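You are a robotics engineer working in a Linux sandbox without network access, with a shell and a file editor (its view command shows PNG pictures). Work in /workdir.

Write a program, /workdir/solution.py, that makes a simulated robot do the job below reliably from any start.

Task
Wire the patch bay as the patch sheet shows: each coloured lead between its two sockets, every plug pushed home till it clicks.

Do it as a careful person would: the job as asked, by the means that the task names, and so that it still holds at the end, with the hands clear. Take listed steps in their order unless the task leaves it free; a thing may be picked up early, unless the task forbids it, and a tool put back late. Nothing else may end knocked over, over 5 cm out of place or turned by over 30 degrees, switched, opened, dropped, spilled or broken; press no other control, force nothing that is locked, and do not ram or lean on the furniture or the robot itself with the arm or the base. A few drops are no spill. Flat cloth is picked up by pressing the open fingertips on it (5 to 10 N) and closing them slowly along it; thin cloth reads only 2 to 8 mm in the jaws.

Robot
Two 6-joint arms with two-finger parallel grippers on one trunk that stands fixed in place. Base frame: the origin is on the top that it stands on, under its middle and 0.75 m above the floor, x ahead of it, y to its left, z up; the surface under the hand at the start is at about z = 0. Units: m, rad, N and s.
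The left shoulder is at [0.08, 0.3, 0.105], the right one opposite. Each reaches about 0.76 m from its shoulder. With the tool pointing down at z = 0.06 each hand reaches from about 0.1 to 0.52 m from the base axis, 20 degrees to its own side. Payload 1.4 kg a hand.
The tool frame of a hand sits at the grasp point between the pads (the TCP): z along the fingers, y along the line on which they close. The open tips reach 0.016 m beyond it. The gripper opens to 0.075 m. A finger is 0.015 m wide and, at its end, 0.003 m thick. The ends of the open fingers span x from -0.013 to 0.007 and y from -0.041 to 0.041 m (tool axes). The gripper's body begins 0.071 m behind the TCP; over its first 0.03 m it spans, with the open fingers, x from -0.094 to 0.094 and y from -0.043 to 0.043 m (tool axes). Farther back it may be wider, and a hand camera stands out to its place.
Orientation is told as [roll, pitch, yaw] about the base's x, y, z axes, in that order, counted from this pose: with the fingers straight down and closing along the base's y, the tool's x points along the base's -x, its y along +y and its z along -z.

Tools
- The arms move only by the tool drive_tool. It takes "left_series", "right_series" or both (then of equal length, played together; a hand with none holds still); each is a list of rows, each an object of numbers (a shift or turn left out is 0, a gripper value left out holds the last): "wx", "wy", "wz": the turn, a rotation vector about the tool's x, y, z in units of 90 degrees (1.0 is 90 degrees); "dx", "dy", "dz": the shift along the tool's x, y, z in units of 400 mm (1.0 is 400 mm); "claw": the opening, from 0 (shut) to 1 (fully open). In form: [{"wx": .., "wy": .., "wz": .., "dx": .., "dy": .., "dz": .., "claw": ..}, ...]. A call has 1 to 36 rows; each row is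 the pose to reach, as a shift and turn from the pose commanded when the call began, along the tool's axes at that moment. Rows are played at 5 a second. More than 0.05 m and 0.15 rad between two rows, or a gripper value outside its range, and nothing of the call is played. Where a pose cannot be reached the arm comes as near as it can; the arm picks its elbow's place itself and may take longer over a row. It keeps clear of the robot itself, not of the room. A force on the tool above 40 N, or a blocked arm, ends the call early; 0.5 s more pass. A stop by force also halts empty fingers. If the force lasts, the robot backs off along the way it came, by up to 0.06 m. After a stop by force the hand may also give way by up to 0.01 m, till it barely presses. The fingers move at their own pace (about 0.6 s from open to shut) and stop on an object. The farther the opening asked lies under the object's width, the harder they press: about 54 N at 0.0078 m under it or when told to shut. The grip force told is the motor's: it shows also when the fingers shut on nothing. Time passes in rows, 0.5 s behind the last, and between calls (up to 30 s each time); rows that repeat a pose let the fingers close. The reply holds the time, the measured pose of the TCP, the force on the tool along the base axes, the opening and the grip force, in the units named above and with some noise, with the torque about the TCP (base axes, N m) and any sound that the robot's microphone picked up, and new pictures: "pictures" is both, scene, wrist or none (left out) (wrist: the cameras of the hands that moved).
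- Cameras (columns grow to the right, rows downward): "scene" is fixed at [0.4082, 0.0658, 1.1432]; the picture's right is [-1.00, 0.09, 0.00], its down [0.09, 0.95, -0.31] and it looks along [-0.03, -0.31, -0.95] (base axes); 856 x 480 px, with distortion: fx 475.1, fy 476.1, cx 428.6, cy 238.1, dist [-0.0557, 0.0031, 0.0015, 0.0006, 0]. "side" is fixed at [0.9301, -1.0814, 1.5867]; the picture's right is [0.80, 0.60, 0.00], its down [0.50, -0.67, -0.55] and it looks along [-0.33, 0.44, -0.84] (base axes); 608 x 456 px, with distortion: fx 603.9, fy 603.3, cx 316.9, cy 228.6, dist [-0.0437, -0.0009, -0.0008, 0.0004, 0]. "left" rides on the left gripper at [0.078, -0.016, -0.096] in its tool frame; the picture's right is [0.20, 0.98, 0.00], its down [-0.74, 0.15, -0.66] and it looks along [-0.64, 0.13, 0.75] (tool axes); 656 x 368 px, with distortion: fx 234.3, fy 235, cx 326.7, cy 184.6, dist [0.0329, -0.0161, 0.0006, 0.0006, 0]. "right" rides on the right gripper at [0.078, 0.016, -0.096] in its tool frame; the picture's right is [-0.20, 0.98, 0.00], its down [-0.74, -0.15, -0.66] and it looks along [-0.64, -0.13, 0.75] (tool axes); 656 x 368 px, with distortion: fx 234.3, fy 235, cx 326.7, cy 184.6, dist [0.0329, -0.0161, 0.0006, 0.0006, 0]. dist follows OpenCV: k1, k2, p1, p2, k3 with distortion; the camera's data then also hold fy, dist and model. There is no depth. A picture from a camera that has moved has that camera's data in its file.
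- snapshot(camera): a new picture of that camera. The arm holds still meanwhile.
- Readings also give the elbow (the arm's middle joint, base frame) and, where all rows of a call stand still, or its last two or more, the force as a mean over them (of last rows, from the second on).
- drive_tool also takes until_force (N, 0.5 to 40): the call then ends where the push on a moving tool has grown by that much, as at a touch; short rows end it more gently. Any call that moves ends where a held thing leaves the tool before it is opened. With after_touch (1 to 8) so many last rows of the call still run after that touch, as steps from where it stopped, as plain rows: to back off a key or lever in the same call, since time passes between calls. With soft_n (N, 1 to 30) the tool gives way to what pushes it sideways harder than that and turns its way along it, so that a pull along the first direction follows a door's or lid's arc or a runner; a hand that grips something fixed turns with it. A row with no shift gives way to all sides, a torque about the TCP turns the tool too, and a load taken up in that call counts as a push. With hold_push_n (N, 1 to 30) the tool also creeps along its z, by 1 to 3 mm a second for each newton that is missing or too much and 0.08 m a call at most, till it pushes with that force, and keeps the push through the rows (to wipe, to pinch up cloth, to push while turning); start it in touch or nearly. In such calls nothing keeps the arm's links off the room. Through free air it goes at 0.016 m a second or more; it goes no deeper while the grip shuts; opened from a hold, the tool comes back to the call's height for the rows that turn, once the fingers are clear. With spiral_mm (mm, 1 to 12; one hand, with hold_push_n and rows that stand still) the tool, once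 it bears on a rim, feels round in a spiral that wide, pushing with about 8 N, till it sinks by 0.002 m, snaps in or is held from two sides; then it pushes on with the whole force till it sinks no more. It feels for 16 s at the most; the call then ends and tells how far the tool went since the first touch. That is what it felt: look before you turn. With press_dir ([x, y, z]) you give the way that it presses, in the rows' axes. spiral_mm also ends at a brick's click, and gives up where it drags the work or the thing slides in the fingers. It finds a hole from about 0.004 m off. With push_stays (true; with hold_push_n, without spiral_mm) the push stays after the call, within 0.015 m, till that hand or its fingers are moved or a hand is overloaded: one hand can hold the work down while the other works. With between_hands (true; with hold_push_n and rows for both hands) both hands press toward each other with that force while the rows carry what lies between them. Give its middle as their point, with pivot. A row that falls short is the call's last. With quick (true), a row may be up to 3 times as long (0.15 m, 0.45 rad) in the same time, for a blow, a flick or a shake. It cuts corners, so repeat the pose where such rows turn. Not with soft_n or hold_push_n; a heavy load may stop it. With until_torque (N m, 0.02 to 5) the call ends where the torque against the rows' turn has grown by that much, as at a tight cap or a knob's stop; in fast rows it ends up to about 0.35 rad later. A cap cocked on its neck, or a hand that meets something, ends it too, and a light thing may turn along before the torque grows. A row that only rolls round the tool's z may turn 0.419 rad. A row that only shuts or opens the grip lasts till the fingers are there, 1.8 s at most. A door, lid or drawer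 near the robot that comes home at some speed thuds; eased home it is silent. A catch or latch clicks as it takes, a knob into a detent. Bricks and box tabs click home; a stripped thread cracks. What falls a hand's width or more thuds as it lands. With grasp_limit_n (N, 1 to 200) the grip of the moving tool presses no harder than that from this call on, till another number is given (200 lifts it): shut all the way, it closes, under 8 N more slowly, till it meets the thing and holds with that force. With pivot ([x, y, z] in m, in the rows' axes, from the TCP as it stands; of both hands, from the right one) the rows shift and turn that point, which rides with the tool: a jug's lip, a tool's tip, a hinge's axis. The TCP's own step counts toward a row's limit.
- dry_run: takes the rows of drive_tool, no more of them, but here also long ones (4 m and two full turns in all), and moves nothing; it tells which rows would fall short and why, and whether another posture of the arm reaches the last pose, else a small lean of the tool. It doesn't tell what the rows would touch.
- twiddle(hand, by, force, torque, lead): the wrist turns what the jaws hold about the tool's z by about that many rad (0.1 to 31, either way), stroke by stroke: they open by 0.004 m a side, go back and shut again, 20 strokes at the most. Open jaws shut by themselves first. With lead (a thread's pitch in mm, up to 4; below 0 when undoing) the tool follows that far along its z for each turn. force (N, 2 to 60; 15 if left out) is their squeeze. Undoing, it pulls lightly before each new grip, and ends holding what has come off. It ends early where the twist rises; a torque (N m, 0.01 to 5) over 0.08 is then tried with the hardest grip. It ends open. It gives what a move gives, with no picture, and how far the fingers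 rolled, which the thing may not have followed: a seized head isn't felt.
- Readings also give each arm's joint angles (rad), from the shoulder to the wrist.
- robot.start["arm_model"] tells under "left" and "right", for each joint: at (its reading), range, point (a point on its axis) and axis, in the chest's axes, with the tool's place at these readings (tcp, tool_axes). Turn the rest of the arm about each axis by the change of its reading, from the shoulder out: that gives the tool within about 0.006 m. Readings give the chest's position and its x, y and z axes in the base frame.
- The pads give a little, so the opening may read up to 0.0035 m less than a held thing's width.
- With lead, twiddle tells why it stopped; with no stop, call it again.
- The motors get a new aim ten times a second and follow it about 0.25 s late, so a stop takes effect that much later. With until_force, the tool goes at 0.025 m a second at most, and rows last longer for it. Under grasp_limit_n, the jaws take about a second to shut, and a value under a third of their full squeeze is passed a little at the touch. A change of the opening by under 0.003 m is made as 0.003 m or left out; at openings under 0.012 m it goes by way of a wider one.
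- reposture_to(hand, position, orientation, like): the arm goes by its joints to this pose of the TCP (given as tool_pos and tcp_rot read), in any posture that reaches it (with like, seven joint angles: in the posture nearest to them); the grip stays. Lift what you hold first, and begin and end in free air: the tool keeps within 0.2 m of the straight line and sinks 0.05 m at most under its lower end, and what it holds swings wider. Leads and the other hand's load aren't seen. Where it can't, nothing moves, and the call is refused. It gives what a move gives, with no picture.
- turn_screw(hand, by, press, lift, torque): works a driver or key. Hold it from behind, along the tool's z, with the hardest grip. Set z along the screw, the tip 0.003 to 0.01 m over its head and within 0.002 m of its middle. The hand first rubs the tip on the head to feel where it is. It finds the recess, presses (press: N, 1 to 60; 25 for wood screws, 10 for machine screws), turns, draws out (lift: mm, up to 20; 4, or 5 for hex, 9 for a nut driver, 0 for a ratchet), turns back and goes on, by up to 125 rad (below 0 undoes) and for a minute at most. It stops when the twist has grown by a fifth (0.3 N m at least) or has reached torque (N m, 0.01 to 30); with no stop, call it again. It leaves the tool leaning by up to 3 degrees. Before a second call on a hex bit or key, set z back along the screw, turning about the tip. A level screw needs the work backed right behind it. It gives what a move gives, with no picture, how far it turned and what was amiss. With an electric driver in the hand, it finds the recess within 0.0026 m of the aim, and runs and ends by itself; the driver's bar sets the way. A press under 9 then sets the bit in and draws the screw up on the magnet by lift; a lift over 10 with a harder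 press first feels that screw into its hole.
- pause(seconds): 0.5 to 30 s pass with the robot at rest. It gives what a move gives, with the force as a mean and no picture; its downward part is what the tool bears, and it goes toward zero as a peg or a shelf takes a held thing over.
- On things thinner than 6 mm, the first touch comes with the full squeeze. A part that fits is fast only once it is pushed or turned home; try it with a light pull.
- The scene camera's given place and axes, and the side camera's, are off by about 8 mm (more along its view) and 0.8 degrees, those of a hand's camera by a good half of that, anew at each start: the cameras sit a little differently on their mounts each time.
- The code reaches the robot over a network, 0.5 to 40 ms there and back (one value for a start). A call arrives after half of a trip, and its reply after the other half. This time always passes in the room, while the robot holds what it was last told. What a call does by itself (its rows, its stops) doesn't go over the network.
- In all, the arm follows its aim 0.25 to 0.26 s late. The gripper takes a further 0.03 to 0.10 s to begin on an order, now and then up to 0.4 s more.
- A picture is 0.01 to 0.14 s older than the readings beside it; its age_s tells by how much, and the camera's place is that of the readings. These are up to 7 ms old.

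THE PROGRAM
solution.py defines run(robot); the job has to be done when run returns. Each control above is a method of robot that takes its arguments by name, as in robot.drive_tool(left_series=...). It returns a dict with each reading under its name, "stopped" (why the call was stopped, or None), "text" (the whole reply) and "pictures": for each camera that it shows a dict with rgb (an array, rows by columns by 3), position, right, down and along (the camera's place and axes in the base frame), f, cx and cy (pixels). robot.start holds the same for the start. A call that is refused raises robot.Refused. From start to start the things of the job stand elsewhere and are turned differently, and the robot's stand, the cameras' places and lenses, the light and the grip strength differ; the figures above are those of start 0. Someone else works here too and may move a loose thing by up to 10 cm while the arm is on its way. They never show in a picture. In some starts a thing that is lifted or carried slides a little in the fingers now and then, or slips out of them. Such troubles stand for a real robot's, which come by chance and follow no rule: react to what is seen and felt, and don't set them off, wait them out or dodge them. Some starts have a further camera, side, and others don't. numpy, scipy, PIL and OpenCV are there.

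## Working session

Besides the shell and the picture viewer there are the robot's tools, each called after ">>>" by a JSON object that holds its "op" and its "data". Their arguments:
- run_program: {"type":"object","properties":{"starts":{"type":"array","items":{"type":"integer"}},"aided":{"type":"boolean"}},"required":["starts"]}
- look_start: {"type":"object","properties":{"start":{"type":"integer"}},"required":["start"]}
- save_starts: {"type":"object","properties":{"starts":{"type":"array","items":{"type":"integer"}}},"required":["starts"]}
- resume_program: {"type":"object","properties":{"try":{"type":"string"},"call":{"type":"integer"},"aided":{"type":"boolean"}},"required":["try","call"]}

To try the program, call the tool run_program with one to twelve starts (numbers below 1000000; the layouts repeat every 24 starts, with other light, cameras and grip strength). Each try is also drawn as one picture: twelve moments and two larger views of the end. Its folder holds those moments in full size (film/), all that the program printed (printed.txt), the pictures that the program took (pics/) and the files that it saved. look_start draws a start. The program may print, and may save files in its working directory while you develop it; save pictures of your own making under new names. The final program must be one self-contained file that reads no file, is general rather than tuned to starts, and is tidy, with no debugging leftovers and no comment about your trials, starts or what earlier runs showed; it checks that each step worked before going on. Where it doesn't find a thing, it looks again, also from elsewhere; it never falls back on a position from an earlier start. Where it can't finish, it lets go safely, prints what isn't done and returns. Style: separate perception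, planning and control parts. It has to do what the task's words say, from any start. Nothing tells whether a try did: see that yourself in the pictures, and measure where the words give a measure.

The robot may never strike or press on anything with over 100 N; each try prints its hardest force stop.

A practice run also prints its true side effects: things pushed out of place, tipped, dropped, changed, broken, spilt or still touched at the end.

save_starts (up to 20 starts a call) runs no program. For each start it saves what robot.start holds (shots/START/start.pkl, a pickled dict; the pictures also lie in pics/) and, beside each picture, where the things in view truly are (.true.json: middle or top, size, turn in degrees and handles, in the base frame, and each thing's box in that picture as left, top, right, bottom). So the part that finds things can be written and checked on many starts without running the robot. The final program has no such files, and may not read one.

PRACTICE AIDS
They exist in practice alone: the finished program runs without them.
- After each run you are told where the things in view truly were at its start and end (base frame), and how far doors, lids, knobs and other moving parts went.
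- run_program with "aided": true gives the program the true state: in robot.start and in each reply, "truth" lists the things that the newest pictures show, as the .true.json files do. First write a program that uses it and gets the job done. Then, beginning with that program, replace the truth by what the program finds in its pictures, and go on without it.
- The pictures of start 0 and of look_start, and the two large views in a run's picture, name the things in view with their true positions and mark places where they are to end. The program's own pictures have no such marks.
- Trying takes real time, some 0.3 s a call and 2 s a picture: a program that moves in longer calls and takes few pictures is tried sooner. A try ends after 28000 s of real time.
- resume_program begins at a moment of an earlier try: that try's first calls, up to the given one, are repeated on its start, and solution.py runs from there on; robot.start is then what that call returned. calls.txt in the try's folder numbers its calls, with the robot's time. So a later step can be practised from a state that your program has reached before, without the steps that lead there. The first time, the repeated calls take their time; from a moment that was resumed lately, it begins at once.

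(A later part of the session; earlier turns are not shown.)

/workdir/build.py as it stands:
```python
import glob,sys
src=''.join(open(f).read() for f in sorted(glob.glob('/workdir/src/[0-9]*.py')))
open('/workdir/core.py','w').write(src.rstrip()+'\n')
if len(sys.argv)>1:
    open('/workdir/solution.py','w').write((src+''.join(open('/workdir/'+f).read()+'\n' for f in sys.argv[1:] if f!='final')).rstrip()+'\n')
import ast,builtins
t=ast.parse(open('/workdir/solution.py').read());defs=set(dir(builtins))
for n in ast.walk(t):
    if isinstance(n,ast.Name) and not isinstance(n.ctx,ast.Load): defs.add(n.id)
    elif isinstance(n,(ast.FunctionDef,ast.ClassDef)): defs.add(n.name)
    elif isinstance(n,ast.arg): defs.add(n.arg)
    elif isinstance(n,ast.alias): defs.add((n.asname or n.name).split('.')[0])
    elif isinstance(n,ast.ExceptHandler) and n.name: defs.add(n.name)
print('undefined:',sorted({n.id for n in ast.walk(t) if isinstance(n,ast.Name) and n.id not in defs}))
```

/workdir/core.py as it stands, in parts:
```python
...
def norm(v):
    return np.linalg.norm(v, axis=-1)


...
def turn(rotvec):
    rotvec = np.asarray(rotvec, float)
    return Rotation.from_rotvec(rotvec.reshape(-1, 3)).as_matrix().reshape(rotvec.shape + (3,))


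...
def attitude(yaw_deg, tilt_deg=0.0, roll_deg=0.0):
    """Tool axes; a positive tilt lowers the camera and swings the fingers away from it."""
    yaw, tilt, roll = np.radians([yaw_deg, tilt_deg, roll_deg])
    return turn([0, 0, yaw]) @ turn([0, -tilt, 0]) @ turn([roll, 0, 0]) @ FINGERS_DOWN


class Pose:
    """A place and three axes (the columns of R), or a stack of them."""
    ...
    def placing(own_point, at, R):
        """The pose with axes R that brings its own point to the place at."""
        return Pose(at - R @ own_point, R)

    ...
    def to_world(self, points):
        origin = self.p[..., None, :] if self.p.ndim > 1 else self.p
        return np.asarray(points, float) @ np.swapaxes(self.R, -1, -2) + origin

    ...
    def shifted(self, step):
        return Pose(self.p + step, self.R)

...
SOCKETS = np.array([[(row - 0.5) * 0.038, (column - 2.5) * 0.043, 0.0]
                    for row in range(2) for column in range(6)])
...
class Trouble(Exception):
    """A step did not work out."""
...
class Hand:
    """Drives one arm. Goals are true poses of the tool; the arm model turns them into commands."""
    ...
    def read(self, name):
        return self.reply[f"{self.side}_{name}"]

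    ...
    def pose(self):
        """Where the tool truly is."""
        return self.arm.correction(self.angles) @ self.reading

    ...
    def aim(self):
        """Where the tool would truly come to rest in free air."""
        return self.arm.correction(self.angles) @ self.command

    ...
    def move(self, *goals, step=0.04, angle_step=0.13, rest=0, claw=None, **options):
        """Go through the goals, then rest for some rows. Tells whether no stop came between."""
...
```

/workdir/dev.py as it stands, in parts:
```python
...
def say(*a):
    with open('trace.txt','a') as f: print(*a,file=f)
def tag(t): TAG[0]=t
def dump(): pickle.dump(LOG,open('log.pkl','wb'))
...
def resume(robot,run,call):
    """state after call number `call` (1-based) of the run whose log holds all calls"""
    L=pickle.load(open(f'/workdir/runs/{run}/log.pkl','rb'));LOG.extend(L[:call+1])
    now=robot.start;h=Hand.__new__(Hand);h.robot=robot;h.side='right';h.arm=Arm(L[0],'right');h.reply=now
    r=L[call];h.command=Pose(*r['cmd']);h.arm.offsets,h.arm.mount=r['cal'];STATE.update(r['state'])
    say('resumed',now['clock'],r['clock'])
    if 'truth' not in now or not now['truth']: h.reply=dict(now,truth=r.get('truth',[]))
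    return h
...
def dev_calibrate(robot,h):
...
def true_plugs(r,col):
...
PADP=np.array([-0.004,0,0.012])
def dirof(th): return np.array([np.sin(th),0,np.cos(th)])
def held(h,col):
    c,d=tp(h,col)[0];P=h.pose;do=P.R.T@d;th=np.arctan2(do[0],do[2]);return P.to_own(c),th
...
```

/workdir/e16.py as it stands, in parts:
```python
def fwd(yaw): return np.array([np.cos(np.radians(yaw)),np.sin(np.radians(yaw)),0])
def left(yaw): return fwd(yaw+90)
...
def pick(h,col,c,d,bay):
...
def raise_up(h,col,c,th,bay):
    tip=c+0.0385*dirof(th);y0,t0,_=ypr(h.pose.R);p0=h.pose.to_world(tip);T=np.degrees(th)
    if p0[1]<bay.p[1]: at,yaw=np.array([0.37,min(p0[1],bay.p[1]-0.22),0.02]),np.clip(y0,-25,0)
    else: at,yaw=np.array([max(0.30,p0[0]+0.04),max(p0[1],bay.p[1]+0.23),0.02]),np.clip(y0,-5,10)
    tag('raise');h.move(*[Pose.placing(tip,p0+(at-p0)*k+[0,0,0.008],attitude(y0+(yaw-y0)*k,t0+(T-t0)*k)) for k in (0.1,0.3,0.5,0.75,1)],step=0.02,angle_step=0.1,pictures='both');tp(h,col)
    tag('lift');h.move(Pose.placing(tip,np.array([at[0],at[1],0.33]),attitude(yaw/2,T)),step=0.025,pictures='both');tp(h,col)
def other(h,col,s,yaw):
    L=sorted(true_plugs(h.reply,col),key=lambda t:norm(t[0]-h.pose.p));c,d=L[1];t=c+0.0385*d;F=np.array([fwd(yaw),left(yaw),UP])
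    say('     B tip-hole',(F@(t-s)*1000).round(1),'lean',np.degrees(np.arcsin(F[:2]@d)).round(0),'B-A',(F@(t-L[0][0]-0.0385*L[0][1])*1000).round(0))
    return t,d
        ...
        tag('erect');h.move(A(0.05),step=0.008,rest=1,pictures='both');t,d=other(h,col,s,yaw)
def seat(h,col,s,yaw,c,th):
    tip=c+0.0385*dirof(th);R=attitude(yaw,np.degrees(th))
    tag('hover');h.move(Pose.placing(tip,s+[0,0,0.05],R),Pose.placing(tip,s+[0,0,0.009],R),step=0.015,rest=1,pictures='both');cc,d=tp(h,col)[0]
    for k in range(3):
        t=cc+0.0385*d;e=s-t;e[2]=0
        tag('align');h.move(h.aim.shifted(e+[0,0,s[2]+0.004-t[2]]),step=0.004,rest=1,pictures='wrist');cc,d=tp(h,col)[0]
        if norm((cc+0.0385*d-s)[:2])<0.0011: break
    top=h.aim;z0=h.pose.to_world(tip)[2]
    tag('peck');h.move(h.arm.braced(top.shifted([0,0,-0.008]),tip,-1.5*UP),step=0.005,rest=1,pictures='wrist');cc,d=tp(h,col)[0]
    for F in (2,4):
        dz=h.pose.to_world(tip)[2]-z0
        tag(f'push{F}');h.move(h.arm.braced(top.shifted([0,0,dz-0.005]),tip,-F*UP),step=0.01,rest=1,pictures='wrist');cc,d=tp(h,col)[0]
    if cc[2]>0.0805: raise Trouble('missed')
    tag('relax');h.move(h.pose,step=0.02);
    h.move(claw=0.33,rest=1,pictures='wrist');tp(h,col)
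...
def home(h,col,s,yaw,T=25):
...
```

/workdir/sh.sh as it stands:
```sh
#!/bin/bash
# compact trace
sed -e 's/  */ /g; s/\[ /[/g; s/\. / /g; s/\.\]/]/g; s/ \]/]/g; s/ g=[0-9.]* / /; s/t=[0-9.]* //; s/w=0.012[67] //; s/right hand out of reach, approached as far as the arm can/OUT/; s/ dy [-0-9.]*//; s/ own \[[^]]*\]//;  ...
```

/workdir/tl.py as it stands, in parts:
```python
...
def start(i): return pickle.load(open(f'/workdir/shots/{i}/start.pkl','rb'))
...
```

```bash
cd /workdir && for s in 0 24; do grep -E "B tip|^[0-9]+ \[(land|again|lower|carry|grip)" runs/020_start$s/trace.txt | sed -e 's/  */ /g; s/ e=.*//' | paste - - | tail -17; done; ./sh.sh runs/020_start0 7 16
```

```text
11 [grip] t=23.2 p=[197.9 -55.9 22.6] [ 28.3 -31.8 -0.2]	14 [carry] t=32.7 p=[ 283.7 -178.1 384.1] [10.2 57.7 -0.1]
 B tip-hole [ 3.7 -12.3 180.5] lean [-2. -0.] B-A [ 11. -72. -107.]	15 [lower] t=36.1 p=[ 282.4 -180.1 235. ] [10.2 57.8 -0.2]
 B tip-hole [-1.3 -1.8 22.9] lean [-8. -2.] B-A [ 7. -56. -115.]	16 [land] t=38.5 p=[ 283.4 -180. 148.8] [10.2 57.8 -0.2]
 B tip-hole [-23. 0.9 0.6] lean [-19. -3.] B-A [-15. -53. -50.]	17 [again] t=41.7 p=[ 306.4 -178.1 230.7] [10.3 57.3 -0.6]
 B tip-hole [17.2 2.8 16. ] lean [-9. -2.] B-A [ 2. -50. -118.]	18 [land] t=44.0 p=[ 307.4 -175.6 150.2] [10.1 57.9 -0.1]
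 B tip-hole [18.3 -1.7 0.6] lean [-14. -3.] B-A [ 2. -56. -52.]	19 [again] t=47.2 p=[ 289.6 -177.3 232.8] [10.6 57.6 -0.3]
 B tip-hole [10.5 4.8 16. ] lean [-9. -2.] B-A [ 12. -51. -119.]	20 [land] t=49.6 p=[ 289. -180. 149.4] [10.1 57.8 -0.2]
 B tip-hole [ 3.6 -1.5 -0.2] lean [-15. -3.] B-A [ 5. -55. -52.]	21 [again] t=52.6 p=[ 284.3 -177.7 232.5] [10.7 57.5 -0.5]
 B tip-hole [-0.5 5.8 14. ] lean [-9. -2.] B-A [ 6. -50. -121.]	22 [land] t=54.9 p=[ 286. -176.8 150.1] [10.1 57.9 -0.2]
 B tip-hole [-3. 1.8 -0.2] lean [-15. -3.] B-A [ 1. -55. -53.]	23 [again] t=57.9 p=[ 287.4 -179.8 231.8] [10.2 57.6 -0.3]
 B tip-hole [-2. 7. 12.1] lean [-10. -2.] B-A [ 2. -47. -121.]	24 [land] t=60.3 p=[ 287.6 -180.1 150.5] [10. 57.8 -0.2]
 B tip-hole [-5. 0.4 0.4] lean [-18. -4.] B-A [ -1. -53. -52.]	25 [again] t=63.2 p=[ 292. -178.5 230.5] [10.4 57.4 -0.4]
 B tip-hole [ 5.5 5.8 10. ] lean [-9. -2.] B-A [ 5. -48. -123.]	26 [land] t=65.6 p=[ 292.3 -178.9 150.3] [10.1 57.8 -0.2]
 B tip-hole [ 3.3 0.5 -0. ] lean [-16. -3.] B-A [ 2. -53. -53.]	27 [again] t=68.6 p=[ 288.6 -179.3 232.5] [10.7 57.6 -0.4]
 B tip-hole [ 3.4 5.1 12. ] lean [-9. -2.] B-A [ 5. -48. -123.]	28 [land] t=70.9 p=[ 288.6 -178.8 150.1] [10.3 57.8 -0.3]
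 B tip-hole [-3.7 0.2 0.2] lean [-17. -2.] B-A [ -2. -52. -52.]	29 [again] t=73.9 p=[ 292.6 -178.3 231.8] [10.4 57.6 -0.3]
 B tip-hole [ 6.7 6.6 11. ] lean [-9. -2.] B-A [ 5. -48. -123.]	
11 [grip] t=22.8 p=[199.3 -55. 22. ] [ 28.7 -31.7 0.3]	14 [carry] t=32.2 p=[ 284.4 -178. 387.1] [10.3 57.9 -0.1]
 B tip-hole [ 9.2 -8.9 180.6] lean [-4. -1.] B-A [ 15. -68. -108.]	15 [lower] t=35.5 p=[ 284.6 -177.9 236.1] [10.4 57.7 -0.4]
 B tip-hole [ 5.2 -4.1 19.8] lean [-7. -2.] B-A [ 10. -61. -117.]	16 [land] t=37.9 p=[ 285.2 -179.9 151.3] [10.2 57.9 -0.3]
 B tip-hole [-0.5 0.6 -0. ] lean [-15. -4.] B-A [ 4. -53. -53.]	17 [again] t=40.9 p=[ 285.2 -180.3 234.1] [10.5 57.9 -0.4]
 B tip-hole [ 3.3 3.7 17. ] lean [-9. -3.] B-A [ 9. -50. -119.]	18 [land] t=43.2 p=[ 285.7 -181.5 152.4] [10.2 58.1 -0.1]
 B tip-hole [-1.5 -3.2 0.8] lean [-14. -4.] B-A [ 4. -55. -53.]	19 [again] t=46.1 p=[ 285.2 -177.3 232.9] [10.8 57.7 -0.5]
 B tip-hole [ 3.7 5.7 14. ] lean [-9. -3.] B-A [ 9. -51. -120.]	20 [land] t=48.5 p=[ 288.3 -175.3 153.4] [ 9.9 58.1 -0. ]
 B tip-hole [-0.4 1.9 0.6] lean [-14. -2.] B-A [ 1. -55. -54.]	21 [again] t=51.4 p=[ 288.6 -179.5 233.9] [10.1 58. -0.1]
 B tip-hole [ 6.2 6. 14.1] lean [-10. -3.] B-A [ 8. -49. -120.]	22 [land] t=53.8 p=[ 287.4 -180. 151.1] [10.2 57.9 -0.3]
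 B tip-hole [ 0.9 -0.3 0.2] lean [-16. -5.] B-A [ 4. -54. -52.]	23 [again] t=56.7 p=[ 287.2 -178.2 233.7] [10.9 57.7 -0.7]
 B tip-hole [ 5.7 5.4 12. ] lean [-9. -3.] B-A [ 8. -50. -123.]	24 [land] t=59.1 p=[ 285.9 -179.4 150.8] [10.4 57.9 -0.4]
 B tip-hole [-1.7 -0.8 0.2] lean [-17. -3.] B-A [ 2. -54. -51.]	25 [again] t=62.0 p=[ 287. -178.1 233.1] [10.7 57.8 -0.6]
 B tip-hole [ 4.7 5.4 11. ] lean [-9. -3.] B-A [ 8. -50. -123.]	26 [land] t=64.4 p=[ 288.3 -177.4 151.4] [10.2 57.9 -0.3]
 B tip-hole [-0.9 0.4 -0. ] lean [-16. -3.] B-A [ 1. -55. -53.]	27 [again] t=67.3 p=[ 288.6 -178.8 234.4] [10.4 57.9 -0.3]
 B tip-hole [ 6.5 4.2 12. ] lean [-9. -3.] B-A [ 8. -51. -124.]	28 [land] t=69.7 p=[ 288.6 -178.5 151.3] [10.2 58.1 -0.2]
 B tip-hole [-0. -0.8 -0. ] lean [-16. -3.] B-A [ 2. -55. -53.]	29 [again] t=72.6 p=[ 288.6 -178. 232.7] [10.7 57.9 -0.4]
 B tip-hole [ 6.7 5.1 10. ] lean [-9. -3.] B-A [ 8. -50. -124.]	
7 [white over] p=[299.8 -59.5 259.4] [30.3 29.7 -0.4] e=[-0.2 -2.3 -0.6] F=[-0.8, -1.7, -2.1] w=0.0333 
8 [white over] p=[197.1 -57.5 82.1] [28.7 -21.5 -0.1] e=[1.1 -0.6 2.5] F=[-1.0, -1.0, 0.1] w=0.0333   theta 68.0 tip [149 -82 7] | c=[183 -64 7] d=[-0.88 -0.48 -0] | c=[205 -106 7] d=[-0.88 -0.48 -0]
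9 [white over] p=[195.9 -57.1 42.1] [28.7 -28 -0.4] e=[-1.3 -0.9 2.6] F=[-0.9, -0.6, 0.4] w=0.0333   theta 62.0 tip [149 -82 7] | c=[183 -64 7] d=[-0.88 -0.48 -0] | c=[205 -106 7] d=[-0.88 -0.48 -0]
10 [down] p=[197.8 -55.7 22.9] [28.3 -31.7 -0.4] e=[-0.1 0.1 4.1] F=[2.1, 0.8, 2.0] w=0.0333 
11 [grip] p=[197.9 -55.9 22.6] [28.3 -31.8 -0.2] e=[-0 -0.1 3.8] F=[0.0, 0.3, 1.9]   theta 58.0 tip [149 -82 7] | c=[183 -64 7] d=[-0.88 -0.48 -0] | c=[205 -106 7] d=[-0.88 -0.48 -0]
12 [raise] p=[283.3 -64.6 82.1] [10.3 57.6 -0.3] e=[-1.4 -1.4 -1.4] F=[0.7, 1.3, 1.3] w=0.0125   theta 58.0 tip [292 -63 28] | c=[292 -62 66] d=[0 -0.02 -1] | c=[273 -102 36] d=[-0.37 -0.07 -0.93]
13 [lift] p=[282.9 -62.9 383.6] [5.5 58.1 0.3] e=[-1.8 -0.9 -1.5] F=[-0.1, -1.5, -3.6] w=0.0125   theta 58.0 tip [288 -53 330] | c=[288 -52 368] d=[0 -0.02 -1] | c=[302 -92 276] d=[-0.23 -0.06 -0.97]
14 [carry] p=[283.7 -178.1 384.1] [10.2 57.7 -0.1] e=[-1.4 1.4 -1.3] F=[-0.5, 1.2, 1.1] w=0.0125   B tip-hole [3.7 -12.3 180.5] lean [-2 -0] B-A [11 -72 -107]
15 [lower] p=[282.4 -180.1 235] [10.2 57.8 -0.2] e=[-2.6 -0.6 -0.4] F=[-0.9, 0.7, -0.1] w=0.0125   B tip-hole [-1.3 -1.8 22.9] lean [-8 -2] B-A [7 -56 -115]
16 [land] p=[283.4 -180 148.8] [10.2 57.8 -0.2] e=[-1.6 -0.5 -1.6] F=[0.0, -0.2, 0.1] w=0.0125   B tip-hole [-23 0.9 0.6] lean [-19 -3] B-A [-15 -53 -50]
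```

```bash
cd /workdir && head -14 runs/020_start0/calls.txt | cut -c1-100 && sed -e '/^def main/,$d' e16.py > e16lib.py && cat > e17.py <<'E'
def main(robot):
    h=resume(robot,'020_start0',12);col='white';c,th=held(h,col);tip=c+0.0385*dirof(th);T=np.degrees(th);o=np.array([0.29,-0.05,0.0])
    def A(x,z,y=0,yaw=10,dt=0,rest=1):
        h.move(Pose.placing(tip,o+x*fwd(10)+y*left(10)+[0,0,z],attitude(yaw,T+dt)),step=0.015,rest=rest,pictures='wrist');say('  at',x,z,y,yaw,dt);other(h,col,o,10)
    tag('t')
    for x in (0,-0.02,-0.04,-0.06,-0.03,0,0.02,0): A(x,0.02)
    A(0,0.005);A(0,0.16,rest=6);A(0,0.16,rest=3);A(0,0.05);A(0,0.005)
    A(0,0.05);A(0,0.05,dt=20);A(0,0.05,dt=20,rest=8);A(0,0.05);A(0,0.005);A(0,0.16,rest=6);A(0,0.05);A(0,0.005)
    A(0,0.01,yaw=45);A(0,0.01,yaw=-25);A(0,0.01);A(0,0.01,y=0.04);A(0,0.01,y=-0.02);A(0,0.01)
E
python3 build.py dev.py e16lib.py e17.py
```

```text
1 1.6 s drive_tool
2 4.2 s drive_tool
3 6.3 s drive_tool
4 8.5 s drive_tool
5 10.5 s drive_tool
6 12.9 s drive_tool
7 16.7 s drive_tool
8 19.1 s drive_tool
9 20.5 s drive_tool
10 21.8 s drive_tool
11 23.2 s drive_tool
12 27.8 s drive_tool
13 30.9 s drive_tool
14 32.7 s drive_tool
undefined: ['T0']
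```

>>> {"op": "resume_program", "data": {"try": "020_start0", "call": 12, "aided": true}}

```text
start 0: the program ran to its end; ended at 73 s after 27 calls; force stops 0; side effects: pb white lead b is still touched; picture: runs/021_start0/film.png
truly, at the start (base frame, m): purple patch lead middle [0.471, -0.582, 0.0]; purple jack plug middle [0.386, -0.638, 0.007], turned 109.0 degrees; purple jack plug middle [0.37, -0.593, 0.007], turned 109.0 degrees; yellow patch lead middle [0.346, -0.536, 0.004]; yellow jack plug middle [0.245, -0.524, 0.007], turned 69.0 degrees; yellow jack plug middle [0.262, -0.479, 0.007], turned 70.0 degrees; white patch lead middle [0.282, -0.039, 0.004]; white jack plug middle [0.205, -0.106, 0.007], turned 118.0 degrees; white jack plug middle [0.183, -0.064, 0.007], turned 118.0 degrees; blue patch lead middle [0.397, 0.014, 0.004]; blue jack plug middle [0.295, 0.008, 0.007], turned 80.0 degrees; blue jack plug middle [0.304, 0.055, 0.007], turned 79.0 degrees; orange patch lead middle [0.285, 0.09, 0.004]; orange jack plug middle [0.183, 0.075, 0.007], turned 83.0 degrees; orange jack plug middle [0.189, 0.122, 0.007], turned 83.0 degrees; patch sheet middle [0.11, -0.58, 0.107], turned 89.0 degrees
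truly, at the end (base frame, m): purple patch lead middle [0.471, -0.582, 0.0]; purple jack plug middle [0.386, -0.638, 0.007], turned 109.0 degrees; purple jack plug middle [0.37, -0.593, 0.007], turned 109.0 degrees; yellow patch lead middle [0.346, -0.536, 0.004]; yellow jack plug middle [0.245, -0.524, 0.007], turned 69.0 degrees; yellow jack plug middle [0.262, -0.479, 0.007], turned 70.0 degrees; white patch lead middle [0.299, -0.094, 0.138]; white jack plug middle [0.303, -0.1, 0.037], turned 81.0 degrees; white jack plug middle [0.289, -0.053, 0.048], turned 100.0 degrees; blue patch lead middle [0.397, 0.014, 0.004]; blue jack plug middle [0.295, 0.008, 0.007], turned 80.0 degrees; blue jack plug middle [0.304, 0.055, 0.007], turned 79.0 degrees; orange patch lead middle [0.285, 0.09, 0.004]; orange jack plug middle [0.183, 0.075, 0.007], turned 83.0 degrees; orange jack plug middle [0.189, 0.122, 0.007], turned 83.0 degrees; burnt valve middle [0.2, 0.48, 0.044], turned 90.0 degrees
```

```bash
cd /workdir && grep -E "B tip|  at" runs/021_start0/trace.txt | paste - - | sed 's/  */ /g'
```

```text
 at 0 0.02 0 10 0	 B tip-hole [-34.5 -38.1 1.1] lean [-22. 12.] B-A [-31. -32. -14.]
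 at -0.02 0.02 0 10 0	 B tip-hole [-35.3 -38.4 0.8] lean [-12. 8.] B-A [-16. -38. -18.]
 at -0.04 0.02 0 10 0	 B tip-hole [-38.7 -45.1 0.1] lean [-10. -2.] B-A [ 2. -45. -18.]
 at -0.06 0.02 0 10 0	 B tip-hole [-46.4 -45.1 0.2] lean [-11. -2.] B-A [ 15. -42. -16.]
 at -0.03 0.02 0 10 0	 B tip-hole [-37.4 -45.5 0.2] lean [-11. -2.] B-A [ -4. -45. -18.]
 at 0 0.02 0 10 0	 B tip-hole [-34.9 -38.3 1.1] lean [-23. 10.] B-A [-32. -35. -15.]
 at 0.02 0.02 0 10 0	 B tip-hole [-34.3 -37.6 0.3] lean [-27. 11.] B-A [-49. -35. -17.]
 at 0 0.02 0 10 0	 B tip-hole [-34.2 -37.6 0.4] lean [-23. 12.] B-A [-33. -36. -18.]
 at 0 0.005 0 10 0	 B tip-hole [-34.4 -37.5 0.8] lean [-22. 9.] B-A [-33. -36. -4.]
 at 0 0.16 0 10 0	 B tip-hole [ 7. -49.1 57. ] lean [-9. -2.] B-A [ 7. -53. -100.]
 at 0 0.16 0 10 0	 B tip-hole [ 7. -49.1 53. ] lean [-9. -2.] B-A [ 7. -53. -104.]
 at 0 0.05 0 10 0	 B tip-hole [ 0.6 -55.9 -0. ] lean [-9. -1.] B-A [ 3. -56. -51.]
 at 0 0.005 0 10 0	 B tip-hole [ 2.1 -54.7 -0.2] lean [-7. -1.] B-A [ 4. -55. -6.]
 at 0 0.05 0 10 0	 B tip-hole [ 0.6 -55.9 -0. ] lean [-9. -1.] B-A [ 5. -55. -45.]
 at 0 0.05 0 10 20	 B tip-hole [-26.6 -55.1 0.4] lean [-26. 0.] B-A [-24. -53. -50.]
 at 0 0.05 0 10 20	 B tip-hole [-28.2 -55. 0.7] lean [-27. 0.] B-A [-26. -52. -50.]
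 at 0 0.05 0 10 0	 B tip-hole [ -1.4 -54.2 -0. ] lean [-9. 1.] B-A [ 2. -52. -46.]
 at 0 0.005 0 10 0	 B tip-hole [ 0.3 -52.3 -0.2] lean [-7. 0.] B-A [ 2. -53. -7.]
 at 0 0.16 0 10 0	 B tip-hole [ 5. -48.9 46. ] lean [-9. -2.] B-A [ 8. -52. -111.]
 at 0 0.05 0 10 0	 B tip-hole [ 1.5 -51.9 0.3] lean [-12. -2.] B-A [ 4. -54. -49.]
 at 0 0.005 0 10 0	 B tip-hole [ -0.9 -53.1 0.6] lean [-14. -3.] B-A [ 2. -54. -6.]
 at 0 0.01 0 45 0	 B tip-hole [ 9.4 -42.4 0.8] lean [-24. -1.] B-A [ 9. -43. -9.]
 at 0 0.01 0 -25 0	 B tip-hole [-25.1 -37.5 1. ] lean [-26. 16.] B-A [-23. -32. -8.]
 at 0 0.01 0 10 0	 B tip-hole [ -7.3 -46.5 0.2] lean [-16. 6.] B-A [ -6. -47. -8.]
 at 0 0.01 0.04 10 0	 B tip-hole [ -0.4 -33.4 0.1] lean [-9. 3.] B-A [ 2. -72. -7.]
 at 0 0.01 -0.02 10 0	 B tip-hole [-14.1 -52.2 0. ] lean [-26. 9.] B-A [-11. -31. -9.]
 at 0 0.01 0 10 0	 B tip-hole [ -7.1 -47.6 0.4] lean [-17. 6.] B-A [ -5. -45. -9.]
```

```bash
cd /workdir && cat > e18.py <<'E'
def park(h,col,tip,T,bay,lane,yaw,side,s,ya):
    R=attitude(yaw,T);at=np.array([bay.p[0]+0.075,bay.p[1]+(lane-2.5)*0.043,0]);at[0]-=(side*0.05*left(yaw))[0]
    def A(z,o=0): return Pose.placing(tip,at+o+[0,0,z],R)
    tag('carry');h.move(A(0.33),step=0.025,pictures='both');other(h,col,bay.p,0)
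    tag('lower');h.move(A(0.17),step=0.025,rest=1,pictures='both');other(h,col,bay.p,0)
    h.move(A(0.085),step=0.015,pictures='both');other(h,col,bay.p,0)
    tag('back');h.move(Pose.placing(tip,np.array([s[0],at[1],0.07]),attitude(ya,T)),step=0.015,pictures='both');other(h,col,bay.p,0)
def far(h,col,s): return max(true_plugs(h.reply,col),key=lambda t:norm(t[0]-s-[0,0,0.01]))
def second(h,col,sa,yaw):
    def grasp():
        c,d=far(h,col,sa);lean=np.degrees(np.arctan2(-d@fwd(yaw),-d[2]));side=np.degrees(np.arcsin(d@left(yaw)))
        R=turn(fwd(yaw)*np.radians(np.clip(side,-15,15)))@attitude(yaw,np.clip(27-lean,0,40));say('     B',c,'lean',lean,side)
        return Pose.placing(PADP,c-0.021*d,R)
    G=grasp()
    tag('toB');h.move(Pose(G.p-0.025*fwd(yaw)+[0,0,0.13],G.R),step=0.025,claw=0.45,pictures='both');G=grasp()
    h.move(G@Pose([0,0,-0.045]),step=0.02,rest=1,pictures='both');G=grasp()
    h.move(G,step=0.015,rest=1,pictures='both');G=grasp()
    e=G.p-h.pose.p
    if norm(e)>0.004: h.move(h.aim.shifted(e),step=0.01,rest=1,pictures='wrist')
    tag('grip');h.move(claw=0,rest=2,pictures='wrist');c,th=held(h,col)
    if abs(h.width-0.0128)>0.002: raise Trouble('grip')
    return c,th
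def lead(h,col,bay,side,lane,yl,sa,ya,ypa,yg,sb,ypb):
    S=bay.to_world(SOCKETS)
    P=true_plugs(h.reply,col)
    if len(P)<2: P=true_plugs(T0,col)
    c,d=min(P,key=lambda t:side*t[0][1])
    c,th=pick(h,col,c,d,bay);tip=c+0.0385*dirof(th);T=np.degrees(th)
    raise_up(h,col,c,th,bay)
    park(h,col,tip,T,bay,lane,yl,side,S[sa],ya)
    seat(h,col,S[sa],ya,c,th);home(h,col,S[sa],ypa)
    c,th=second(h,col,S[sa],yg);tip=c+0.0385*dirof(th);t=h.pose.to_world(tip);T=np.degrees(th);x=bay.p[0]+0.065
    tag('over');h.move(Pose.placing(tip,np.array([x,t[1],0.065]),attitude(yg,T)),Pose.placing(tip,np.array([x-0.02,S[sb][1],0.065]),attitude(ypb,T)),step=0.02,pictures='both')
    seat(h,col,S[sb],ypb,c,th,0.02);home(h,col,S[sb],ypb);dump()
def main(robot):
    global T0
    h=Hand(robot,'right');bay=dev_calibrate(robot,h);T0=robot.start
    if norm(bay.p-[0.29,-0.2905,0.045])<0.008: bay=Pose([0.290,-0.2905,0.045])
    l=Hand(robot,'left');l.move(Pose([0.33,0.40,0.15],attitude(0,0)))
    Y=('yellow',bay,1,0,-10,0,0,0,0,7,-10);W=('white',bay,-1,5,10,5,0,0,0,10,10);P=('purple',bay,1,3,-10,4,-20,-20,-10,11,-35);B=('blue',bay,-1,2,20,2,30,20,10,6,35);O=('orange',bay,1,3,-15,3,-20,0,0,9,20)
    for a in (Y,W,P,B,O) if abs(robot.start['pictures']['scene']['f']-475.1)<0.3 else (W,B,Y,P,O): lead(h,*a)
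E
python3 - <<'E'
s=open('/workdir/e16lib.py').read()
s=s.replace("def seat(h,col,s,yaw,c,th):","def seat(h,col,s,yaw,c,th,up=0.025):").replace("s+[0,0,0.05],R),Pose","s+[0,0,up],R),Pose")
open('/workdir/e16lib.py','w').write(s)
E
python3 build.py dev.py e16lib.py e18.py
```

```text
undefined: []
```

>>> {"op": "run_program", "data": {"starts": [0,24], "aided": true}}

```text
start 0: the program crashed; ended at 96 s after 62 calls; force stops 2, the hardest at 51 N; side effects: pb yellow lead is still touched; picture: runs/022_start0/film.png
truly, at the start (base frame, m): purple patch lead middle [0.471, -0.582, 0.0]; purple jack plug middle [0.386, -0.638, 0.007], turned 109.0 degrees; purple jack plug middle [0.37, -0.593, 0.007], turned 109.0 degrees; yellow patch lead middle [0.346, -0.536, 0.004]; yellow jack plug middle [0.245, -0.524, 0.007], turned 69.0 degrees; yellow jack plug middle [0.262, -0.479, 0.007], turned 70.0 degrees; white patch lead middle [0.282, -0.039, 0.004]; white jack plug middle [0.205, -0.106, 0.007], turned 118.0 degrees; white jack plug middle [0.183, -0.064, 0.007], turned 118.0 degrees; blue patch lead middle [0.397, 0.014, 0.004]; blue jack plug middle [0.295, 0.008, 0.007], turned 80.0 degrees; blue jack plug middle [0.304, 0.055, 0.007], turned 79.0 degrees; orange patch lead middle [0.285, 0.09, 0.004]; orange jack plug middle [0.183, 0.075, 0.007], turned 83.0 degrees; orange jack plug middle [0.189, 0.122, 0.007], turned 83.0 degrees; patch sheet middle [0.11, -0.58, 0.107], turned 89.0 degrees
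truly, at the end (base frame, m): purple patch lead middle [0.471, -0.582, 0.0]; purple jack plug middle [0.386, -0.638, 0.007], turned 109.0 degrees; purple jack plug middle [0.37, -0.593, 0.007], turned 109.0 degrees; yellow patch lead middle [0.328, -0.441, 0.048]; yellow jack plug middle [0.271, -0.398, 0.064], turned 54.0 degrees; yellow jack plug middle [0.276, -0.486, 0.008], turned -70.0 degrees; white patch lead middle [0.282, -0.039, 0.004]; white jack plug middle [0.205, -0.106, 0.007], turned 118.0 degrees; white jack plug middle [0.183, -0.064, 0.007], turned 118.0 degrees; blue patch lead middle [0.397, 0.014, 0.004]; blue jack plug middle [0.295, 0.008, 0.007], turned 80.0 degrees; blue jack plug middle [0.304, 0.055, 0.007], turned 79.0 degrees; orange patch lead middle [0.285, 0.09, 0.004]; orange jack plug middle [0.183, 0.075, 0.007], turned 83.0 degrees; orange jack plug middle [0.189, 0.122, 0.007], turned 83.0 degrees; burnt valve middle [0.2, 0.48, 0.044], turned 90.0 degrees
Traceback (most recent call last):
  File "solution.py", line 511, in run
    try: main(robot)
         ~~~~^^^^^^^
  File "solution.py", line 701, in main
    for a in (Y,W,P,B,O) if abs(robot.start['pictures']['scene']['f']-475.1)<0.3 else (W,B,Y,P,O): lead(h,*a)
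                                                                                                   ~~~~^^^^^^
  File "solution.py", line 692, in lead
    c,th=second(h,col,S[sa],yg);tip=c+0.0385*dirof(th);t=h.pose.to_world(tip);T=np.degrees(th);x=bay.p[0]+0.065
         ~~~~~~^^^^^^^^^^^^^^^^
  File "solution.py", line 681, in second
    if abs(h.width-0.0128)>0.002: raise Trouble('grip')
                                  ^^^^^^^^^^^^^^^^^^^^^
<run_path>.Trouble: grip

start 24: the program crashed; ended at 69 s after 39 calls; force stops 0; side effects: pb white lead a is still touched; pb white lead b is still touched; pb white lead is still touched; picture: runs/022_start24/film.png
truly, at the start (base frame, m): purple patch lead middle [0.471, -0.582, 0.0]; purple jack plug middle [0.386, -0.638, 0.007], turned 109.0 degrees; purple jack plug middle [0.37, -0.593, 0.007], turned 109.0 degrees; yellow patch lead middle [0.346, -0.536, 0.004]; yellow jack plug middle [0.245, -0.524, 0.007], turned 69.0 degrees; yellow jack plug middle [0.262, -0.479, 0.007], turned 70.0 degrees; white patch lead middle [0.282, -0.039, 0.004]; white jack plug middle [0.205, -0.106, 0.007], turned 118.0 degrees; white jack plug middle [0.183, -0.064, 0.007], turned 118.0 degrees; blue patch lead middle [0.397, 0.014, 0.004]; blue jack plug middle [0.295, 0.008, 0.007], turned 80.0 degrees; blue jack plug middle [0.304, 0.055, 0.007], turned 79.0 degrees; orange patch lead middle [0.285, 0.09, 0.004]; orange jack plug middle [0.183, 0.075, 0.007], turned 83.0 degrees; orange jack plug middle [0.189, 0.122, 0.007], turned 83.0 degrees; patch sheet middle [0.11, -0.58, 0.107], turned 89.0 degrees
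truly, at the end (base frame, m): purple patch lead middle [0.471, -0.582, 0.0]; purple jack plug middle [0.386, -0.638, 0.007], turned 109.0 degrees; purple jack plug middle [0.37, -0.593, 0.007], turned 109.0 degrees; yellow patch lead middle [0.346, -0.536, 0.004]; yellow jack plug middle [0.245, -0.524, 0.007], turned 69.0 degrees; yellow jack plug middle [0.262, -0.479, 0.007], turned 70.0 degrees; white patch lead middle [0.327, -0.21, 0.077]; white jack plug middle [0.422, -0.175, 0.008], turned 82.0 degrees; white jack plug middle [0.271, -0.182, 0.054], turned 93.0 degrees; blue patch lead middle [0.397, 0.014, 0.004]; blue jack plug middle [0.295, 0.008, 0.007], turned 80.0 degrees; blue jack plug middle [0.304, 0.055, 0.007], turned 79.0 degrees; orange patch lead middle [0.285, 0.09, 0.004]; orange jack plug middle [0.183, 0.075, 0.007], turned 83.0 degrees; orange jack plug middle [0.189, 0.122, 0.007], turned 83.0 degrees; burnt valve middle [0.2, 0.48, 0.044], turned 90.0 degrees
Traceback (most recent call last):
  File "solution.py", line 511, in run
    try: main(robot)
         ~~~~^^^^^^^
  File "solution.py", line 701, in main
    for a in (Y,W,P,B,O) if abs(robot.start['pictures']['scene']['f']-475.1)<0.3 else (W,B,Y,P,O): lead(h,*a)
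                                                                                                   ~~~~^^^^^^
  File "solution.py", line 692, in lead
    c,th=second(h,col,S[sa],yg);tip=c+0.0385*dirof(th);t=h.pose.to_world(tip);T=np.degrees(th);x=bay.p[0]+0.065
         ~~~~~~^^^^^^^^^^^^^^^^
  File "solution.py", line 681, in second
    if abs(h.width-0.0128)>0.002: raise Trouble('grip')
                                  ^^^^^^^^^^^^^^^^^^^^^
<run_path>.Trouble: grip
```

```bash
cd /workdir && ./sh.sh runs/022_start0 12 62 240 | sed 's/ F=\[[^]]*\]//' | awk 'NR<=34 || NR>44'; echo; ./sh.sh runs/022_start24 12 40 240| sed 's/ F=\[[^]]*\]//'
```

```text
12 [grip] p=[260 -530.3 21.7] [-20.5 -26.9 -0.1] e=[0.1 -0.7 2.8] w=0.0125   theta 63.0 tip [209 -510 7] | c=[245 -523 7] d=[-0.94 0.35 -0] | c=[262 -479 7] d=[-0.94 0.35 -0] stage 0.2700000000000001 -0.5288746114144508 
13 [drag] p=[272.2 -528.6 21.6] [3.3 -27.5 0] e=[0.2 0.2 -0.1] w=0.0125   theta 63.0 tip [218 -529 8] | c=[256 -527 7] d=[-1 -0.05 0.02] | c=[261 -478 7] d=[-1 0.08 -0]
14 [drag] p=[271.6 -529.1 21.8] [3.7 -27.3 0.2] e=[-0.4 -0.3 -0] w=0.0226 
15 [tilt] p=[273.3 -529.1 21.4] [3.7 -33.8 0.4] e=[-0.1 -0.4 2.7] w=0.0226   theta 56.0 tip [218 -525 7] | c=[256 -526 7] d=[-1 0.03 -0] | c=[261 -478 7] d=[-1 0.08 -0]
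16 [grip] p=[273.5 -529.3 21.4] [3.4 -33.8 0.1] e=[0.1 -0.6 2.7] w=0.0125   theta 57.0 tip [218 -529 8] | c=[256 -527 7] d=[-1 -0.05 0.02] | c=[261 -478 7] d=[-1 0.05 -0]
17 [raise] p=[354.6 -532.7 81.5] [-0.2 56.5 -0] e=[-0.7 -0.2 -2.2] w=0.0125   theta 57.0 tip [363 -532 28] | c=[363 -532 66] d=[0 0 -1] | c=[354 -473 38] d=[-0.19 -0.03 -0.98]
18 [lift] p=[356.7 -534.1 382.4] [-0.1 57.3 -0.4] e=[1.4 -1.6 -3] w=0.0125   theta 57.0 tip [364 -539 330] | c=[364 -540 368] d=[0 0.02 -1] | c=[373 -491 286] d=[-0.19 0.02 -0.98]
19 [carry] p=[342.2 -401.1 382.5] [-10 56.4 0.3] e=[0.9 -2.4 -3.1] w=0.0125   B tip-hole [79.1 -47.9 190.6] lean [-3 1] B-A [17 69 -96]
20 [lower] p=[341.3 -399.8 222.2] [-9.9 56.2 0.4] e=[0 -1.1 -3.4] w=0.0125   B tip-hole [75.2 -58.7 27] lean [-9 3] B-A [14 53 -99]
21 [lower] p=[340 -400.3 139.7] [-10 56.6 0.2] e=[-1.2 -1.6 -1] w=0.0125   B tip-hole [68.3 -61.2 -44.7] lean [-11 3] B-A [9 50 -87]
22 [back] p=[256.2 -402.3 123.7] [-0.5 56.6 0.3] e=[-0.1 -1 -1.9] w=0.0125   B tip-hole [75.2 -71.1 -44.2] lean [22 -10] B-A [101 41 -70]
23 [hover] p=[256.1 -401.3 110.3] [-0.2 56.8 0.2] e=[-0.1 0 0.7] w=0.0125   theta 57.0 tip [265 -401 58] | c=[265 -402 96] d=[0 0.02 -1] | c=[352 -355 35] d=[0.41 -0.19 -0.89]
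24 [align] p=[261.2 -397.1 100.3] [-0.2 56.8 0.5] e=[-1.1 1 -0.9] w=0.0125   theta 57.0 tip [270 -398 47] | c=[270 -398 86] d=[0 0 -1] | c=[353 -355 34] d=[0.42 -0.24 -0.87]
25 [peck] p=[260.7 -397.8 93.4] [-0.1 56.9 0.1] e=[2.9 -2.5 7.2] w=0.0125   theta 57.0 tip [270 -396 42] | c=[270 -397 80] d=[0 0.02 -1] | c=[353 -355 34] d=[0.42 -0.24 -0.87]
26 [push2] p=[261.2 -398.2 88.4] [0.2 56.8 -0.2] e=[4.9 -3.8 8.3]   theta 57.0 tip [271 -398 36] | c=[271 -398 74] d=[0 0 -1] | c=[353 -355 34] d=[0.42 -0.24 -0.87]
27 [push4] p=[260.9 -398.1 85.1] [-0.3 56.7 0.2] e=[4.7 -3.7 5.3] OUT: row 2 (row 2: the arm would meet the robot's body; short by 0.004 m and 0.017 rad)  theta 57.0 tip [271 -398 34] | c=[271 -398 73] d=[0 0 -1] | c=[357
28 [relax] p=[261.7 -397.3 86.1] [0.7 57 -0.6] e=[0.8 0.8 1] 
29 [relax] p=[259 -398.3 83.6] [-0.4 56.3 -0.1] e=[-1.9 -0.2 -1.6] w=0.0247   theta 56.0 tip [272 -396 36] | c=[272 -396 74] d=[0 0 -1] | c=[357 -355 32] d=[0.52 -0.28 -0.81]
30 [steepen] p=[257.1 -393.5 91.9] [-1 23 1.1] e=[-6.5 2.7 -12.3] w=0.0247   theta 27.0 tip [270 -397 36] | c=[273 -396 74] d=[-0.07 -0.02 -1] | c=[357 -353 31] d=[-0.61 0.1 -0.79]
31 [steepen] p=[268.1 -395.2 103] [-0.8 23.1 1.2] e=[-4.8 2.9 -13.7] w=0.0247 
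32 [grip] p=[268.3 -396.3 103.1] [-0.6 23.1 0.6] e=[-4.6 1.8 -13.6]   theta 32.0 tip [270 -398 37] | c=[276 -397 75] d=[-0.15 -0.03 -0.99] | c=[364 -359 36] d=[-0.35 0.14 -0.93]
33 [home5] p=[267.5 -397 101.8] [-0.9 23.3 0.5] e=[11.1 -5.4 12.2] w=0.0125   theta 32.0 tip [270 -397 37] | c=[276 -397 75] d=[-0.16 0 -0.99] | c=[363 -359 36] d=[-0.36 0.15 -0.92]
34 [home14] p=[266 -396.3 97.6] [-1.2 22.6 0.5] e=[31.7 -13.5 24.1] w=0.0125   theta 32.0 tip [270 -397 36] | c=[276 -397 74] d=[-0.16 0 -0.99] | c=[363 -359 36] d=[-0.36 0.15 -0.92]
35 [home18] p=[264.8 -396.5 95.6] [-1.3 23.1 0.6] e=[41.1 -18.1 31.7] w=0.0125   theta 32.0 tip [270 -398 36] | c=[276 -398 74] d=[-0.16 0 -0.99] | c=[362 -359 36] d=[-0.37 0.16 -0.91]
36 [home21] p=[262.8 -396.1 94.8] [-1.3 24 0.3] e=[39.4 -17.9 31.1] w=0.0125 OUT: row 2 (row 2: the arm would meet the robot's body; short by 0.006 m and 0.017 rad)  theta 32.0 tip [271 -398 36] | c=[276 -398 74] d=[-0.1
37 [relax] p=[264.7 -397.7 99.9] [-1.6 27.1 -0.4] e=[2.2 -1.7 5.1] w=0.0125 
38 [relax] p=[251.7 -390.6 82.7] [-2.5 22.7 2.1] e=[-11.4 5.7 -12.1] w=0.0245   theta 29.0 tip [270 -396 36] | c=[274 -397 74] d=[-0.1 0.03 -0.99] | c=[359 -354 33] d=[-0.51 0.22 -0.83]
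39 [steepen] p=[250.4 -390 84.6] [-1.8 22.5 2.3] e=[-17.6 7.8 -19.5] w=0.0245   theta 28.0 tip [271 -397 36] | c=[275 -397 74] d=[-0.1 0 -0.99] | c=[359 -355 33] d=[-0.49 0.21 -0.85]
40 [steepen] p=[269.8 -398.2 104.1] [-1.7 22.6 2.2] e=[-17.3 6.4 -20] w=0.0245 
41 [grip] p=[269.6 -398.7 104.1] [-1.6 22.6 2.1] e=[-17.4 5.9 -20]   theta 28.0 tip [270 -397 37] | c=[274 -398 75] d=[-0.1 0.03 -0.99] | c=[366 -364 37] d=[-0.22 0.16 -0.96]
42 [home5] p=[265.8 -400.1 97.7] [-2.4 24 2.4] e=[7.4 -5.7 6.8]   theta 28.0 tip [271 -398 34] | c=[273 -399 72] d=[-0.06 0.03 -1] | c=[361 -364 36] d=[-0.32 0.22 -0.92]
43 [home14] p=[263.8 -398.4 92.8] [-2.5 23.6 2.7] e=[26.8 -12.3 22.7]   theta 27.0 tip [271 -398 31] | c=[273 -399 69] d=[-0.06 0.03 -1] | c=[362 -364 36] d=[-0.32 0.22 -0.92]
44 [home18] p=[261.2 -397.7 88.8] [-2.6 24.3 2.4] e=[24.4 -11.7 18.9] OUT: row 2 (row 2: the arm would meet the robot's body; short by 0.005 m and 0.017 rad)  theta 27.0 tip [271 -397 28] | c=[272 -398 66] d=[-0.04 0.04
45 [home21] p=[261.5 -397.6 88.8] [-2.6 24.4 2.3] e=[24.9 -11.7 19.1] OUT: row 1 (row 1: the arm would meet the robot's body; short by 0.013 m and 0.052 rad)  theta 27.0 tip [271 -397 28] | c=[272 -398 66] d=[-0.04 0.04 
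56 [relax] p=[246.8 -394.8 66.2] [-3.1 20.7 4.4] e=[-8.5 4.6 -14.5] w=0.0247 stops so far: 1, the hardest at 40 N | STOP 1 (right hand): the force on the tool passed its limit at 40 N (the readings are from after the stop
57 [out] p=[227.9 -396.6 191.5] [-3.2 19.3 4.6] e=[-3.1 2.8 -19.3] w=0.0247 stops so far: 1, the hardest at 40 N  theta 19.0 tip [271 -398 26] | c=[271 -398 64] d=[-0 0 -1] | c=[358 -366 31] d=[0.53 -0.34 -0.78]  B [0.35
58 [toB] p=[307.1 -354 161.6] [10.4 34 -15.8] e=[-4.6 3.1 -22.3] w=0.0336 stops so far: 1, the hardest at 40 N  B [0.363 -0.415 0.023] lean -36.81443889316023 -44.23777836235561
59 [toB] p=[319.3 -389.2 72.7] [12.9 39.2 -19.8] e=[5.1 0.5 -1.9] w=0.0336 stops so far: 1, the hardest at 40 N  B [0.351 -0.485 0.007] lean -89.99999999999999 -80.53767779197439
60 [toB] p=[328.7 -395.3 70.1] [13 42.2 -15.8] e=[12.2 2.1 1.9] w=0.0336 stops so far: 2, the hardest at 51 N | STOP 4 (right hand): the force on the tool passed its limit at 51 N (the readings are from after the stop); t
61 [toB] p=[359.1 -470.3 30] [16.5 46.3 -20.8] e=[34.6 -4.5 18.8] w=0.0338 stops so far: 2, the hardest at 51 N
62 [grip] p=[356 -471 27.6] [16.1 45.7 -20.6] e=[31.5 -5.1 16.4] w=0.0312 stops so far: 2, the hardest at 51 N  theta -50.0 tip [312 -473 10] | c=[276 -486 8] d=[0.94 0.34 0.05] | c=[271 -398 64] d=[-0.02 0.03 -1]

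12 [grip] p=[199.3 -54.2 22.1] [28.8 -31.7 0.3] e=[1.4 1.6 3.4]   theta 58.0 tip [149 -81 7] | c=[183 -63 7] d=[-0.88 -0.48 -0] | c=[205 -106 7] d=[-0.88 -0.48 -0]
13 [raise] p=[284.5 -64.3 83.3] [10.3 57.5 -0.1] e=[-0.6 -1.1 -1.7]   theta 58.0 tip [294 -61 27] | c=[294 -61 65] d=[-0.01 -0.01 -1] | c=[288 -99 21] d=[-0.5 -0.69 -0.52]
14 [lift] p=[285.7 -63.9 384.2] [5.3 58.4 0.6] e=[0.6 -1.9 -2.4]   theta 58.0 tip [292 -54 328] | c=[292 -54 366] d=[0 0 -1] | c=[314 -97 263] d=[-0.19 -0.09 -0.98]
15 [carry] p=[342.6 -185.8 383.5] [10.3 57.1 -0.7] e=[1.1 -0.2 -3.6]   B tip-hole [99.9 45.7 172.5] lean [-2 -1] B-A [39 -67 -112]
16 [lower] p=[340 -186.2 224.3] [10.4 57.4 -0.6] e=[-1.5 -0.5 -2.7]   B tip-hole [72 72.9 15] lean [-14 -8] B-A [12 -37 -111]
17 [lower] p=[341 -186 142] [10.2 57.6 -0.4] e=[-0.4 -0.3 -0]   B tip-hole [85.2 54.3 -44.9] lean [-9 -5] B-A [24 -55 -88]
18 [back] p=[255 -185.4 124.1] [0.8 57.7 -0.5] e=[-0.9 -2.4 -3] w=0.0124   B tip-hole [71.6 65.9 -44.9] lean [18 11] B-A [97 -42 -68]
19 [hover] p=[254.8 -183.9 112] [0.2 57.9 -0.1] e=[-1.1 -0.8 0.9] w=0.0124   theta 58.0 tip [264 -182 58] | c=[264 -182 96] d=[-0 -0 -1] | c=[350 -232 36] d=[0.3 0.19 -0.93]
20 [align] p=[261.7 -184.8 103.6] [-0 58.1 -0.2] e=[-1.1 -0.7 1.2]   theta 58.0 tip [271 -182 48] | c=[271 -182 87] d=[0 0 -1] | c=[352 -232 35] d=[0.39 0.21 -0.9]
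21 [peck] p=[261.6 -185.1 91.1] [0.6 57.6 -0.9] e=[2.9 1.6 3.4]   theta 58.0 tip [271 -182 36] | c=[271 -182 75] d=[0 0 -1] | c=[354 -232 34] d=[0.46 0.24 -0.86]
22 [push2] p=[261.6 -184.9 84.1] [0.9 57.8 -0.6] e=[4.4 3 8.3] w=0.0124   theta 58.0 tip [271 -182 30] | c=[271 -182 68] d=[0 0 -1] | c=[354 -232 34] d=[0.46 0.24 -0.86]
23 [push4] p=[261 -185.4 79.6] [1.2 57.8 -0.5] e=[9.8 6.7 19.5] w=0.0124   theta 58.0 tip [271 -183 27] | c=[271 -183 65] d=[0 0 -1] | c=[356 -231 32] d=[0.52 0.25 -0.82]
24 [relax] p=[261.7 -185.2 81.2] [1.2 57.9 -0.3] e=[0.7 0.3 1.6] 
25 [relax] p=[261.4 -184.8 81.4] [1.2 57.9 -0.3] e=[0.4 0.7 1.8] w=0.0246   theta 58.0 tip [271 -182 27] | c=[271 -182 65] d=[0 0 -1] | c=[356 -231 32] d=[0.52 0.25 -0.82]
26 [steepen] p=[260 -182.7 93.5] [-0.1 24.9 -0.2] e=[-2.3 -0.8 -1.7] w=0.0246   theta 25.0 tip [272 -183 27] | c=[272 -183 65] d=[0 0 -1] | c=[357 -230 33] d=[0.5 0.25 -0.83]
27 [steepen] p=[262.8 -183.1 94.7] [-0.1 24.8 -0.3] e=[-2.9 -1.1 -2.1] w=0.0246 
28 [grip] p=[263.1 -183.6 95.2] [-0.3 24.4 -0.2] e=[-2.6 -1.6 -1.6]   theta 24.0 tip [272 -182 27] | c=[272 -182 65] d=[0 0 -1] | c=[356 -226 32] d=[-0.57 0.03 -0.82]
29 [home5] p=[262.1 -184 94.6] [-0.3 24.6 0.1] e=[10.9 5.4 13.4]   theta 25.0 tip [272 -182 27] | c=[272 -182 65] d=[0 0 -1] | c=[358 -226 34] d=[0.48 0.19 -0.86]
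30 [home14] p=[261 -184.3 92.5] [-0.2 24.2 -0.2] e=[32 16.2 27.2]   theta 24.0 tip [272 -182 26] | c=[272 -182 64] d=[0 0 -1] | c=[358 -224 31] d=[-0.6 -0.07 -0.8]
31 [home18] p=[259.2 -185.5 81.9] [-0.5 23.3 -0.7] e=[40.5 20.2 24.3] heard: snap  theta 23.0 tip [271 -182 16] | c=[271 -182 54] d=[0 0 -1] | c=[368 -215 26] d=[0.72 0.27 -0.64]
32 [relax] p=[261.3 -183.2 83.5] [-0.7 24.1 -0.2] e=[2.1 2.3 1.6] 
33 [relax] p=[261.1 -183.1 83.4] [-0.7 24 -0.2] e=[1.9 2.4 1.5] w=0.0246   theta 24.0 tip [271 -182 16] | c=[271 -182 54] d=[0 0 -1] | c=[377 -204 23] d=[0.72 0.4 -0.57] HOME white True 0 18
34 [out] p=[233.1 -185.2 210.3] [-0.5 23.3 -0.5] e=[-1.2 0.3 -1.5] w=0.0246   theta 23.0 tip [271 -182 16] | c=[271 -182 54] d=[0 0 -1] | c=[374 -209 21] d=[0.71 0.48 -0.52]  B [0.374 -0.209 0.021] lean -54.165270365328
35 [toB] p=[323.1 -220 168.4] [-12.4 38.1 19.4] e=[-0.2 0.7 0.2] w=0.0338   B [0.374 -0.209 0.021] lean -54.16527036532876 28.390012746274696
36 [toB] p=[321.1 -230.4 75.5] [-12.7 39.3 19.6] e=[1.9 -0.8 4.1] w=0.0338   B [0.396 -0.185 0.018] lean -60.99818600390154 29.34668227712606
37 [toB] p=[367.6 -198.9 33.5] [-11.9 38.2 19.1] e=[-1.6 -1.9 0.3] w=0.0338   B [0.405 -0.167 0.014] lean -67.51874655471622 31.63319925024322
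38 [toB] p=[376.1 -184.5 28.5] [-11.5 37.8 18.5] e=[-3.2 -6.7 1.5] w=0.0338 
39 [grip] p=[376.2 -184.2 28.6] [-11.3 37.9 18.5] e=[-3.1 -6.4 1.6] w=0.0027   theta -41.0 tip [460 -169 3] | c=[422 -175 8] d=[0.98 0.15 -0.14] | c=[271 -182 54] d=[-0.02 -0.02 -1]
```

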